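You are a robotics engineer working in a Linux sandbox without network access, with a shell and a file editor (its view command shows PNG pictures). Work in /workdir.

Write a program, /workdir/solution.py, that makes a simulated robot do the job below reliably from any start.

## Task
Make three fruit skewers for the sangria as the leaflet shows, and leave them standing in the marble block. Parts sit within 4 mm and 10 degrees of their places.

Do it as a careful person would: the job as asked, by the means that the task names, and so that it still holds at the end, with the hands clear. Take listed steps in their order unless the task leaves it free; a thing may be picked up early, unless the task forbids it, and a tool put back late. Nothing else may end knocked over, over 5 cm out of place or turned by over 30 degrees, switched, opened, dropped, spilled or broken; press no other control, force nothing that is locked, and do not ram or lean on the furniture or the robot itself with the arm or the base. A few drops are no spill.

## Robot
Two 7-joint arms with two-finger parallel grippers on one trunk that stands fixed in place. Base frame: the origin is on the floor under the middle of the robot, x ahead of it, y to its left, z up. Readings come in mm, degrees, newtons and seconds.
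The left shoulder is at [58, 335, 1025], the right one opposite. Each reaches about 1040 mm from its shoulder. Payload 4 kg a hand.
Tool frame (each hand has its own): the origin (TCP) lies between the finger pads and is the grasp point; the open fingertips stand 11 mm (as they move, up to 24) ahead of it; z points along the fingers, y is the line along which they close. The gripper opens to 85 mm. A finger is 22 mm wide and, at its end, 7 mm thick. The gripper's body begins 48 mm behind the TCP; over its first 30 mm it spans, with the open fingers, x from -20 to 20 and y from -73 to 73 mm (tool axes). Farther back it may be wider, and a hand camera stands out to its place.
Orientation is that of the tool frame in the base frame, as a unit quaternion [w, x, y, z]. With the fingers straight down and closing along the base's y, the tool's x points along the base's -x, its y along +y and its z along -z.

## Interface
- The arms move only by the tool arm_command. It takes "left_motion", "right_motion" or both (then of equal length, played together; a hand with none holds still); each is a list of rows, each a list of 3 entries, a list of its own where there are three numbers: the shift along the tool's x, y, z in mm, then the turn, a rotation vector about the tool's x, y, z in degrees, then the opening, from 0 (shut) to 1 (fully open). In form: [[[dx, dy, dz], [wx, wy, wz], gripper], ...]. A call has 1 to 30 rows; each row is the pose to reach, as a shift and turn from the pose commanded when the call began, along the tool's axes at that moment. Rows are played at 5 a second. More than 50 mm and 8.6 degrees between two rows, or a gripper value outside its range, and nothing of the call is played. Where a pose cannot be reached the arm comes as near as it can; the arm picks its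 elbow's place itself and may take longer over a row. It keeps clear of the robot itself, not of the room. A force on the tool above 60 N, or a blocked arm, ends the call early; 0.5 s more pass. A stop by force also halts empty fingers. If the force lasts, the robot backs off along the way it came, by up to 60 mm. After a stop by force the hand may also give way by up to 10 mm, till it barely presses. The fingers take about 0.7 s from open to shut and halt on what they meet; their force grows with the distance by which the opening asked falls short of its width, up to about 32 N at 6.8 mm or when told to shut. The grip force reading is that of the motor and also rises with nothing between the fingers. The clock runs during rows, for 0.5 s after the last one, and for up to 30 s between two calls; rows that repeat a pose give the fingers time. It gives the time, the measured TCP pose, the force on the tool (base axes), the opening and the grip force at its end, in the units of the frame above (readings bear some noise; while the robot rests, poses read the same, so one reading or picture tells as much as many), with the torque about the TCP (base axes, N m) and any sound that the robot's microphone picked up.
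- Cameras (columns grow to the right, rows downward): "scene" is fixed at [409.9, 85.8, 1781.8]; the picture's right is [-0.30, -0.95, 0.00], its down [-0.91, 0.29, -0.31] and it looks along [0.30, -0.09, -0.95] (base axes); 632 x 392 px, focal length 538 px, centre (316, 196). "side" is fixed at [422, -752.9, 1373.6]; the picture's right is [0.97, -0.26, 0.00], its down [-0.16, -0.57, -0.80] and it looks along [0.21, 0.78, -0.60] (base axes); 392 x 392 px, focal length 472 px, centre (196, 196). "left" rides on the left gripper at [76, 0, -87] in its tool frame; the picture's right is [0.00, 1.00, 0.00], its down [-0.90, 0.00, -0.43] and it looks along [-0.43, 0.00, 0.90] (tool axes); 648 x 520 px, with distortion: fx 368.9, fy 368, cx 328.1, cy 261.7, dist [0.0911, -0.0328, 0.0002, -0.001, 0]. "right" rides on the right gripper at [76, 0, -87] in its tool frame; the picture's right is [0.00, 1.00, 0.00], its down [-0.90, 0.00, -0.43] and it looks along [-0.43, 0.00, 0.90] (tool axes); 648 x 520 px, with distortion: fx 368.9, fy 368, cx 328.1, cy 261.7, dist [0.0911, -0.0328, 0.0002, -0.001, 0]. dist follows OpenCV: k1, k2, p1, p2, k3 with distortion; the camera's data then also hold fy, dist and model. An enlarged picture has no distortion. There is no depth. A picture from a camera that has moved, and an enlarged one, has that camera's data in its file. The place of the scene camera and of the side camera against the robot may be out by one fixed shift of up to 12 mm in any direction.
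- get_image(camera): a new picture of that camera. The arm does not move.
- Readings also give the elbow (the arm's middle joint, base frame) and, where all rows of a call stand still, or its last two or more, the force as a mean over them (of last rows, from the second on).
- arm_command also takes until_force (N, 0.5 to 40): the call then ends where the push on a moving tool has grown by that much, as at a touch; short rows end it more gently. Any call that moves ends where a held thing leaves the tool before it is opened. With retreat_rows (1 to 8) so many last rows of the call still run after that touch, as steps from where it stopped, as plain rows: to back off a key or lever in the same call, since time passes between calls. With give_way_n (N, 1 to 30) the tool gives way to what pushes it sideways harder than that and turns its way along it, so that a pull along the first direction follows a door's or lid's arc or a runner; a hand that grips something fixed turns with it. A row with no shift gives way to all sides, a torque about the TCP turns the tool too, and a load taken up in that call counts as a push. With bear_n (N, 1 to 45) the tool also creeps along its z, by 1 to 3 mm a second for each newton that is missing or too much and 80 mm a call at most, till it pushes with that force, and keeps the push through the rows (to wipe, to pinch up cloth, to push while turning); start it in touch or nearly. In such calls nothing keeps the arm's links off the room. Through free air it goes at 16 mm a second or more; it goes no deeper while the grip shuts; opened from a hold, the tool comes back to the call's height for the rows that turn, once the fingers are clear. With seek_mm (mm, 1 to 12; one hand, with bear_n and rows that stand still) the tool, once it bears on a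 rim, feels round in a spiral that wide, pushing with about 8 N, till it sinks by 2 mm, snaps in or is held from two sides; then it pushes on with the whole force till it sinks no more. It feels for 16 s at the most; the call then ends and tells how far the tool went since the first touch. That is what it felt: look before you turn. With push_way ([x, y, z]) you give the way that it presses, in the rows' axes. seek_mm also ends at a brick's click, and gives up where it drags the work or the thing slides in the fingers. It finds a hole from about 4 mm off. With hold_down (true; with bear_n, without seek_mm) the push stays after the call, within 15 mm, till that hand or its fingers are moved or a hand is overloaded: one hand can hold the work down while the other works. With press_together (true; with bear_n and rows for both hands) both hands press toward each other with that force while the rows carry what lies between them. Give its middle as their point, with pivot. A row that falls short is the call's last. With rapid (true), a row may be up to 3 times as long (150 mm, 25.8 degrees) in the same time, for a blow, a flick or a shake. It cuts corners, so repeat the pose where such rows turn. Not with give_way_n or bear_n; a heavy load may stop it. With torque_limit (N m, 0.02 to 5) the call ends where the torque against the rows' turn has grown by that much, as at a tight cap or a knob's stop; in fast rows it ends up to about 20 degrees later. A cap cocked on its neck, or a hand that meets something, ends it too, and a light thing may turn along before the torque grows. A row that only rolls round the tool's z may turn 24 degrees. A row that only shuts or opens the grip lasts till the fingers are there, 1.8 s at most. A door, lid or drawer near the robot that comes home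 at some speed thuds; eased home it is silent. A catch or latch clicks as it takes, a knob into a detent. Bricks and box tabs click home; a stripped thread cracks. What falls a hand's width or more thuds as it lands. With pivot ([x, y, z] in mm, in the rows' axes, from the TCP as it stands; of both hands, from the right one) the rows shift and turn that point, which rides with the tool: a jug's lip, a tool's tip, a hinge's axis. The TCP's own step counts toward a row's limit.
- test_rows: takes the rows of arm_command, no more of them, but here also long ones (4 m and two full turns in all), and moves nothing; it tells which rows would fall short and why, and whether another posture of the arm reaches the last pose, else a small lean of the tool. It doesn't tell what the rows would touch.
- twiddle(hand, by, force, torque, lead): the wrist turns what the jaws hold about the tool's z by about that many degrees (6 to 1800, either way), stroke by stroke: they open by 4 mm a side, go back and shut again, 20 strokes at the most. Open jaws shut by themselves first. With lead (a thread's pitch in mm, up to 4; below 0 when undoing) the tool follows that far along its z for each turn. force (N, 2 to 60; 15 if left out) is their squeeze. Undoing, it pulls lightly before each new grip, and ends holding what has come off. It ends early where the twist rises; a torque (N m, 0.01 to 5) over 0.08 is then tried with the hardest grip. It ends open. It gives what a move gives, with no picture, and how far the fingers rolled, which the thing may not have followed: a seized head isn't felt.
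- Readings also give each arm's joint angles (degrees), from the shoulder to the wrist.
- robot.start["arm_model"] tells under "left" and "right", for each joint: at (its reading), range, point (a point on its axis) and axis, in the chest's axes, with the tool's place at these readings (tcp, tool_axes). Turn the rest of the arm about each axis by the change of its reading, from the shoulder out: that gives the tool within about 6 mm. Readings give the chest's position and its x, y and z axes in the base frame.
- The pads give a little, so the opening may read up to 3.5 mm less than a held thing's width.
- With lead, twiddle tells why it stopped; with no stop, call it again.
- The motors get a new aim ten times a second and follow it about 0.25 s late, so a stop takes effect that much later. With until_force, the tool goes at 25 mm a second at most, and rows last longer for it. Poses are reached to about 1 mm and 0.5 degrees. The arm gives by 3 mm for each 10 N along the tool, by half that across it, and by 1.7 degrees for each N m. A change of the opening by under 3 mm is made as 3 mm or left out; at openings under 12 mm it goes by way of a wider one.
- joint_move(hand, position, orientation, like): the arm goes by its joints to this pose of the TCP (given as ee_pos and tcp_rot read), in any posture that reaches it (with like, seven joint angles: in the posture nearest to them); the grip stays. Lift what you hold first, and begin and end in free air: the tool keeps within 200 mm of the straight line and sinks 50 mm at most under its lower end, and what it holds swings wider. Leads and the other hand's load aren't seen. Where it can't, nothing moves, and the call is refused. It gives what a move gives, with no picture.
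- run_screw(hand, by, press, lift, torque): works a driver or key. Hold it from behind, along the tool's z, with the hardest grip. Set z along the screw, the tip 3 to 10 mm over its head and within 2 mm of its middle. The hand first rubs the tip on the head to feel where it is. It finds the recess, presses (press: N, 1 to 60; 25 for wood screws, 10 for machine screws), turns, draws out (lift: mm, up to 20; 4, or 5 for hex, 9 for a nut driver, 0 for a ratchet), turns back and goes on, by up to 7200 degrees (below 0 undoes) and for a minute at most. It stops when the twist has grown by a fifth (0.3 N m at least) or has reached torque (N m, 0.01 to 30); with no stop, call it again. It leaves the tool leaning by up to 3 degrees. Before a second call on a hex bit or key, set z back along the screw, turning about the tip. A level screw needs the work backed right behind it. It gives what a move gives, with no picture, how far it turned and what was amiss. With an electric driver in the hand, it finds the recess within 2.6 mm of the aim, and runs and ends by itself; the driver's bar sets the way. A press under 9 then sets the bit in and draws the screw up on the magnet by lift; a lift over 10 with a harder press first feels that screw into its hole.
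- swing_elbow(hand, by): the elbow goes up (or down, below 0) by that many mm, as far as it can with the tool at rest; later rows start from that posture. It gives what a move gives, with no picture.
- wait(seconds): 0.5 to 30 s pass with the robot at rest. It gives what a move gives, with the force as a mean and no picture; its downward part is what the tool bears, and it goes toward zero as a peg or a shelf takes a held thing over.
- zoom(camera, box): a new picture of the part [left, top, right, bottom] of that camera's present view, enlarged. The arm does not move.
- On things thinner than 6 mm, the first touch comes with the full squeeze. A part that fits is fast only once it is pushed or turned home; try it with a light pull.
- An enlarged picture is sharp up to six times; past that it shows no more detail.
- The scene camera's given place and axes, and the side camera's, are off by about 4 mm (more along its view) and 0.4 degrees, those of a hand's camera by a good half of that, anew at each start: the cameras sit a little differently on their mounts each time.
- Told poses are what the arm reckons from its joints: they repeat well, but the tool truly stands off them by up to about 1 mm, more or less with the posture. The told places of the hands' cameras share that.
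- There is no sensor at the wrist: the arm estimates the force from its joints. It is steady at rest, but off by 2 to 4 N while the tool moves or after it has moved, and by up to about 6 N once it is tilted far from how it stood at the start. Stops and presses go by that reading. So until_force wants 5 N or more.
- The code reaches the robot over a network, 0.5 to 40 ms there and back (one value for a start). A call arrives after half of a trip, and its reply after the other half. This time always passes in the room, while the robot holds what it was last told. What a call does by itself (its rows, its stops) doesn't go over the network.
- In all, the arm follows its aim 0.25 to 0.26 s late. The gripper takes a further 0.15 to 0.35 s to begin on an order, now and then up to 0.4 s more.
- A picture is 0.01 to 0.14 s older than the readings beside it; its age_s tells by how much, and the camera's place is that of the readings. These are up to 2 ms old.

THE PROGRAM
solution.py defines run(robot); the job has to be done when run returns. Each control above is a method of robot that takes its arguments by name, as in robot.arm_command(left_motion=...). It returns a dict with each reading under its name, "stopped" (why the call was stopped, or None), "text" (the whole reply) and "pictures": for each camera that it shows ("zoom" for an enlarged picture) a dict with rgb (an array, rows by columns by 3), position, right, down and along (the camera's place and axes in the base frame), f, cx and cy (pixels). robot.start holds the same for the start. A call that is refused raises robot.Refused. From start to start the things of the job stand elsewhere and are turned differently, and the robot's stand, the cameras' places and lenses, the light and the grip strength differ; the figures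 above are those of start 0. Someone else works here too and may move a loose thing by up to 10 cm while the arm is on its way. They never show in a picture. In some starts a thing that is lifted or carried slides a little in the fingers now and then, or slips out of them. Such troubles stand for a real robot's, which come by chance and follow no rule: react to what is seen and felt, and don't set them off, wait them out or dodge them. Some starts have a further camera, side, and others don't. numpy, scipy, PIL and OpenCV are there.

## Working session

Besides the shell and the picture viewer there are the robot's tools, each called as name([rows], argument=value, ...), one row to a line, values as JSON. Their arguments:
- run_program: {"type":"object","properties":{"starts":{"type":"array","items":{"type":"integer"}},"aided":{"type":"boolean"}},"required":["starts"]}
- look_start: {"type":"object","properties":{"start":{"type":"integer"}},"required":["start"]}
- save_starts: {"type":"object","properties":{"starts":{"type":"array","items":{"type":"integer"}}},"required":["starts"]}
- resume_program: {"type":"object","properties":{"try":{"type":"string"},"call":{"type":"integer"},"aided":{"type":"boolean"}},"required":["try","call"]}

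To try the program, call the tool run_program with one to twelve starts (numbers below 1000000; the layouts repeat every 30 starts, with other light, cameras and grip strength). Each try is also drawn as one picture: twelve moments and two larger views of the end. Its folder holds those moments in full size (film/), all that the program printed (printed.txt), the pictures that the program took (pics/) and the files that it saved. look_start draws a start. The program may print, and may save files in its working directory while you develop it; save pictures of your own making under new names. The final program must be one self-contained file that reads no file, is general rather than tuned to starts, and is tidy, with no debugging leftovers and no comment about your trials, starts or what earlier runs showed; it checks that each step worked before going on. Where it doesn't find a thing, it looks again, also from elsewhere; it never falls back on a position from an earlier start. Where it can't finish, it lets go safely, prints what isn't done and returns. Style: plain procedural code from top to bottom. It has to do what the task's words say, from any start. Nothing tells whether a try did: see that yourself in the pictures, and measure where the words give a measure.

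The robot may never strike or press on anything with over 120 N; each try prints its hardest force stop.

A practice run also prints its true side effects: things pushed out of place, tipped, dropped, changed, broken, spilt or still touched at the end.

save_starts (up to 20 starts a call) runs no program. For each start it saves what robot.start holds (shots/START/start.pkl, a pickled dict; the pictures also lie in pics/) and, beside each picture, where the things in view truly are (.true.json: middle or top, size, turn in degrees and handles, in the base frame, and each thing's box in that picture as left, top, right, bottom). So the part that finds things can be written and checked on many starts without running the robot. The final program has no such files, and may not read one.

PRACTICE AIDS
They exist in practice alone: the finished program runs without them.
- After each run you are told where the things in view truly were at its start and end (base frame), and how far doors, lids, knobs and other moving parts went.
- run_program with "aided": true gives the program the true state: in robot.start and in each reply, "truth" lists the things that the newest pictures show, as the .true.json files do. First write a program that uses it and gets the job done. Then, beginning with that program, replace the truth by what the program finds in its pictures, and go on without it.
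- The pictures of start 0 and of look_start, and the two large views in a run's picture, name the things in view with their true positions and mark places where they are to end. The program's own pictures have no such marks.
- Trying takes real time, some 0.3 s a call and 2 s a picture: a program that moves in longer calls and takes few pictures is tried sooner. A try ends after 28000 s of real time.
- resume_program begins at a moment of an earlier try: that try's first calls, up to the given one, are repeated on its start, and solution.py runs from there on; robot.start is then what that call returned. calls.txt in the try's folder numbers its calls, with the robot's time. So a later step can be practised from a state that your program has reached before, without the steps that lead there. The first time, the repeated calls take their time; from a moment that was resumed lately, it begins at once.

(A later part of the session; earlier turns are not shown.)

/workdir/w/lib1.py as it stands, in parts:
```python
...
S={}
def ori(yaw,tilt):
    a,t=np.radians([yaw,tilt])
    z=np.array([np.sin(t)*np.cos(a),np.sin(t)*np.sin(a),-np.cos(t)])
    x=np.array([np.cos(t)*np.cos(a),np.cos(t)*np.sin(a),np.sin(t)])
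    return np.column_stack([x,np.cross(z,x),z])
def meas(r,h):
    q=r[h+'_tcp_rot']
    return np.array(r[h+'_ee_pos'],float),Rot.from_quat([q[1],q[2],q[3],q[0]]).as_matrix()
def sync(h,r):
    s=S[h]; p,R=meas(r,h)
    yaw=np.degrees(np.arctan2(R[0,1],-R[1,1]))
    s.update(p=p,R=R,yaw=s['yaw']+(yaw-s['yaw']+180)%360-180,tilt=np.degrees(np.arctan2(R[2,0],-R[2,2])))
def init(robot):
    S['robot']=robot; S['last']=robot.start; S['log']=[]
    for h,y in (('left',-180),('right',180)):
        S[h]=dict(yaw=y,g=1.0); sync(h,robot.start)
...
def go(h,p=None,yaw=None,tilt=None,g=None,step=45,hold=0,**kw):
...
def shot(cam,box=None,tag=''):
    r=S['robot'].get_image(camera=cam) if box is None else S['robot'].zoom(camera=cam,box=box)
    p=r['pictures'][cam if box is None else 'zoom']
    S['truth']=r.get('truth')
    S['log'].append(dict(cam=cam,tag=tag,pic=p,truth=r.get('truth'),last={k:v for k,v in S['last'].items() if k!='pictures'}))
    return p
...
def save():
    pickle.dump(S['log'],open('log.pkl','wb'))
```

View /workdir/w/o1.png

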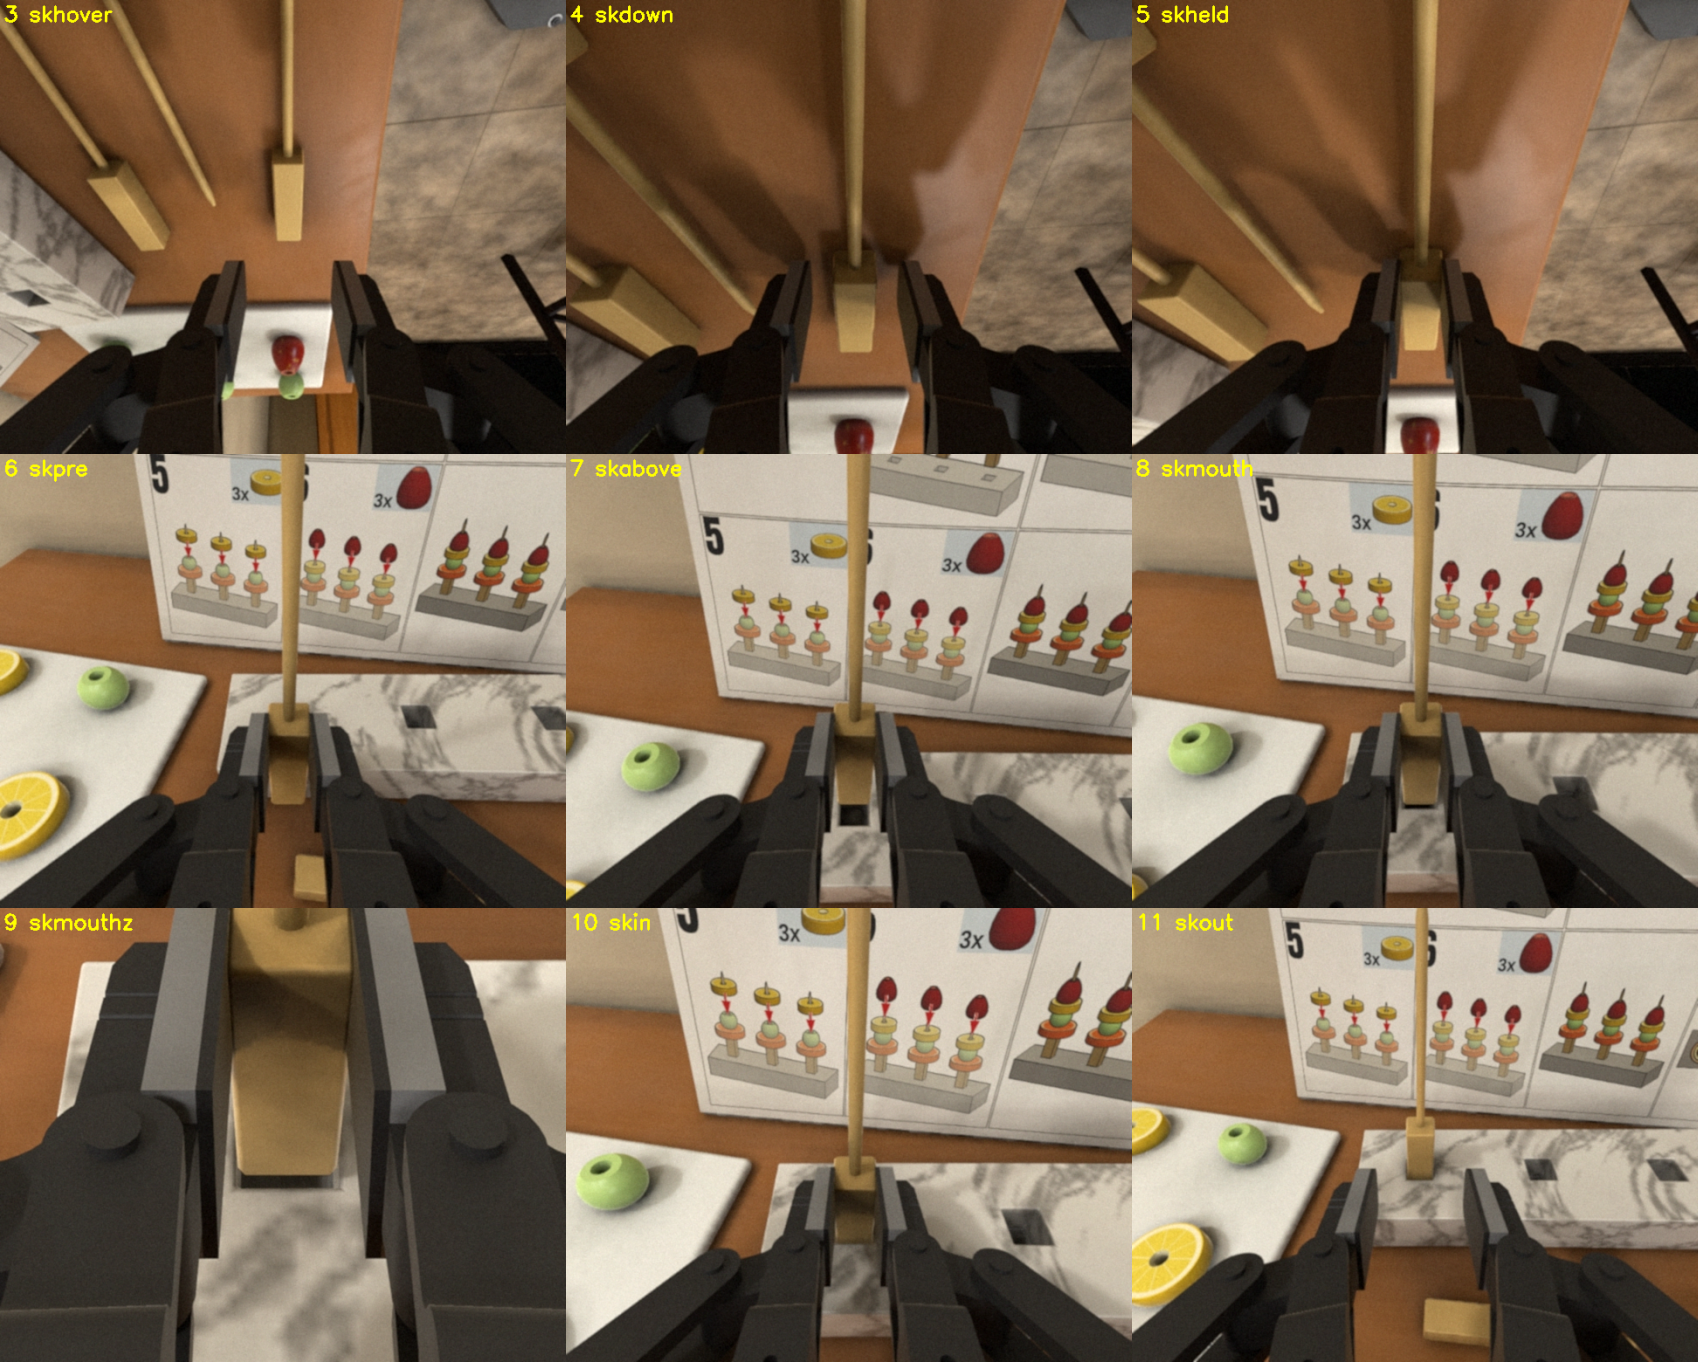

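View /workdir/w/o2.png

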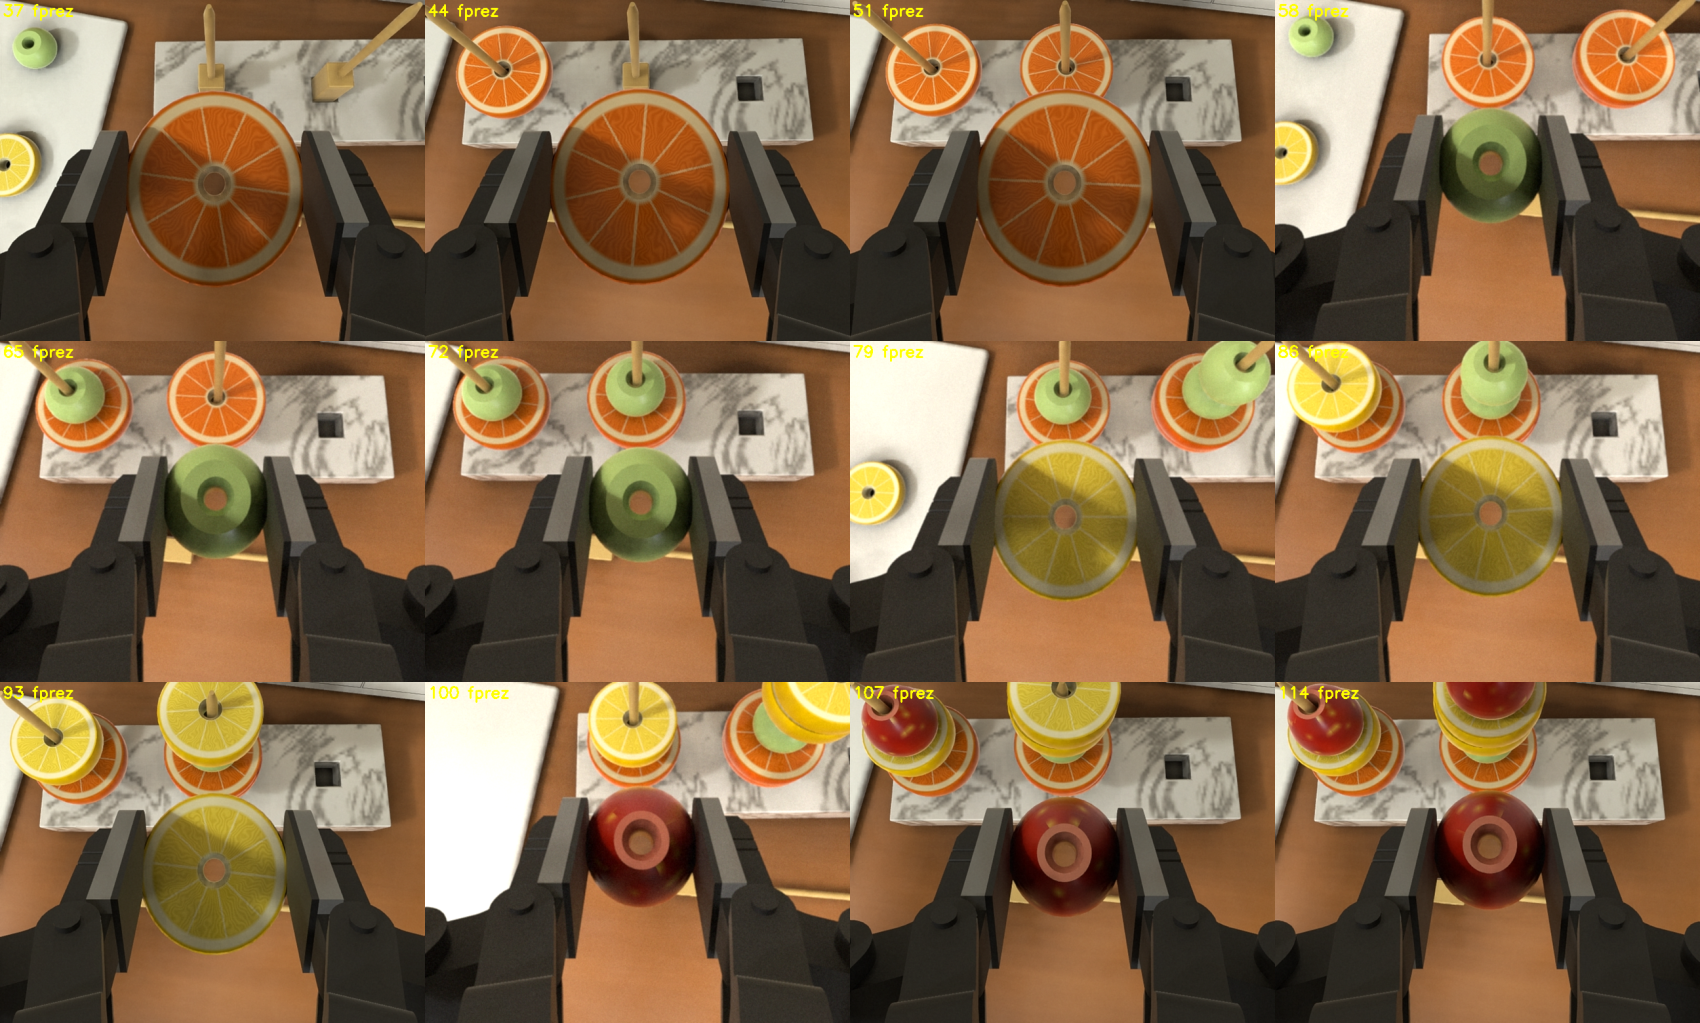

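View /workdir/w/o.png

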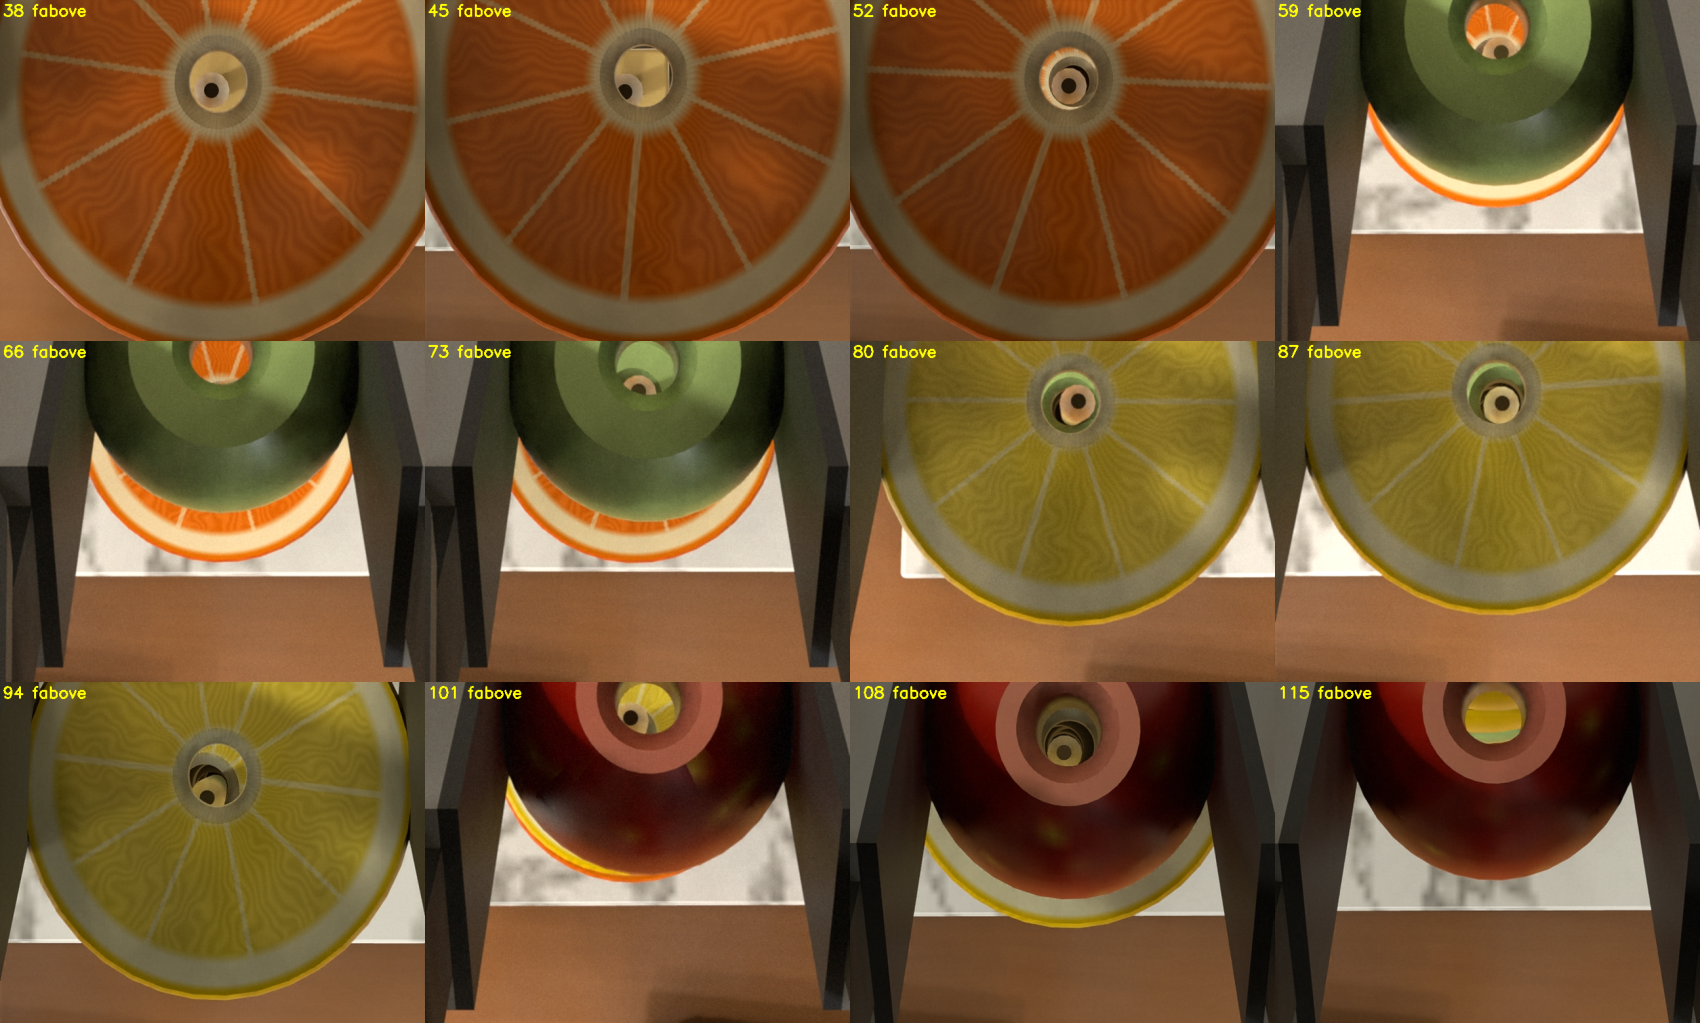

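```bash
cd /workdir; cat > w/e4.py <<'E'
UP=np.array([0,0,1.])
SIDE={'left':1,'right':-1}
def hd(a): return np.array([np.cos(np.radians(a)),np.sin(np.radians(a)),0])
def near(name,p):
    c=[t for t in S['last']['truth'] if t['name']==name]
    return min(c,key=lambda t:np.linalg.norm(np.array(t['centre'])-p))
def park(h):
    go(h,[560,330*SIDE[h],1000],-40*SIDE[h],20)
def inhand(h,name,tag):
    p,R=meas(S['last'],h); t=near(name,p)
    print('   HELD',tag,name,np.round(R.T@(np.array(t['centre'])-p),1),'tilt',t['tilt'],t['centre'])
def run(robot):
    init(robot)
    try: job(robot)
    finally: save()
def job(robot):
    go('left',[560,280,1000],0,25.5); go('right',[560,-280,1000],0,25.5)
    shot('left',tag='survey');shot('right',tag='survey')
    for h in SIDE:
        go(h,[690,290*SIDE[h],900],0,25.5); shot(h,tag='fingers'); shot(h,[130,250,526,450],tag='fingersz')
        go(h,[640,0,930],0,25.5); shot(h,tag='middle'); park(h)
    T=S['last']['truth']
    B=[t for t in T if t['name']=='marble block'][0]
    sk=sorted([t for t in T if t['name']=='bamboo skewer'],key=lambda t:t['centre'][0])
    cur=None
    for t,k in zip(sk,(1,0,-1)):
        yaw=(t['yaw']+360)%360-180
        w=np.array(t['centre'])+90*hd(yaw); h='left' if w[1]>0 else 'right'
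        if cur and cur!=h: park(cur)
        cur=h
        for _ in range(3):
            yaw=(t['yaw']+360)%360-180
            root=np.array(t['centre'])-22.5*hd(yaw)
            P=root-6*hd(yaw); P[2]=769.5
            go(h,P+UP*70,yaw,-22,g=0.36); t0=t
            t=near('bamboo skewer',t['centre'])
            if t==t0 and _>0: break
        shot(h,tag='skhover')
        go(h,P,step=10,until_force=8)
        go(h,g=0); inhand(h,'bamboo skewer','shut')
        p,R=meas(S['last'],h); root[2]=748
        foot=R.T@(root-60*hd(yaw)-p)
        go(h,P+UP*50,step=20); inhand(h,'bamboo skewer','lift')
        B=near('marble block',np.zeros(3)); by=B['yaw']+90; sock=np.array(B['centre'])+hd(by+90)*k*78+UP*19
        go(h,[sock[0]-130,P[1],860],yaw,30); inhand(h,'bamboo skewer','turn')
        go(h,sock+UP*80-hd(by)*130,by,68); inhand(h,'bamboo skewer','carry')
        Q=sock-ori(by,68)@foot
        go(h,Q+UP*25); shot(h,[220,300,436,474],tag='skabovez');inhand(h,'bamboo skewer','above')
        d=np.array(near('bamboo skewer',Q)['centre'])-sock; Q[:2]-=d[:2]
        r=go(h,Q-UP*22,step=4,until_force=6)
        if meas(r,h)[0][2]>Q[2]-8:
            r=go(h,hold=2,bear_n=8,seek_mm=3,push_way=list(S[h]['R'].T@-UP)); sync(h,r)
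        inhand(h,'bamboo skewer','in')
        go(h,g=0.4)
        go(h,S[h]['p']-S[h]['R'][:,2]*60+UP*10,step=20)
        print(near('bamboo skewer',S[h]['p']))
        go(h,S[h]['p']-hd(by)*70+UP*80,tilt=40)
    tops=[np.array(near('bamboo skewer',np.array(B['centre'])+hd(by+90)*k*78+UP*80)['centre']) for k in (1,0,-1)]
    seat=818
    for name,H,W in [('orange wheel',12,54),('melon ball',25,31),('lemon wheel',12,44),('cored strawberry',31,34)]:
        fr=sorted([t for t in S['last']['truth'] if t['name']==name],key=lambda t:-t['centre'][1])
        for t,c in zip(fr,tops):
            h='left' if t['centre'][1]>0 else 'right'
            if cur!=h: park(cur)
            cur=h
            tip=23.5 if W<40 else 21
            y=-50*SIDE[h]; R=ori(y,40)
            go(h,[650,t['centre'][1],940],y,40,g=(W+20)/85)
            for _ in range(3):
                C=np.array(t['centre']); C[2]=749
                P=C+UP*2-R@np.array([-11 if H==12 else -8,0,tip])+UP*(0 if H==12 else 2)
                go(h,P+UP*50,y,40,g=(W+20)/85); t0=t
                t=near(name,t['centre'])
                if t==t0 and _>0: break
            go(h,P,step=10,until_force=8)
            go(h,g=0); inhand(h,name,'shut')
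            p,R=meas(S['last'],h); foot=R.T@(C-p)
            go(h,P+UP*50,step=20); inhand(h,name,'lift')
            Q=np.array([c[0],c[1],seat])-ori(by,40)@foot
            top=c[2]+82.5-seat
            go(h,[660,P[1],930]); inhand(h,name,'rise')
            go(h,Q+UP*(top+12)-hd(by)*65,by,40); inhand(h,name,'carry')
            if S['last'][h+'_opening']<10: shot('scene',tag='lost'); continue
            go(h,Q+UP*(top+6),step=20); inhand(h,name,'above')
            d=np.array(near(name,S[h]['p'])['centre'])-c; Q[:2]-=d[:2]
            go(h,Q+UP*(top+6),step=20)
            go(h,Q,step=5,until_force=6); inhand(h,name,'down')
            go(h,g=(W+12)/85)
            go(h,S[h]['p']-S[h]['R'][:,2]*45,step=15)
            print(near(name,S[h]['p']))
            go(h,S[h]['p']-hd(by)*60+UP*60)
        seat+=H
    park(cur)
E
cat w/lib1.py w/e4.py > solution.py
```

```text
(no output)
```

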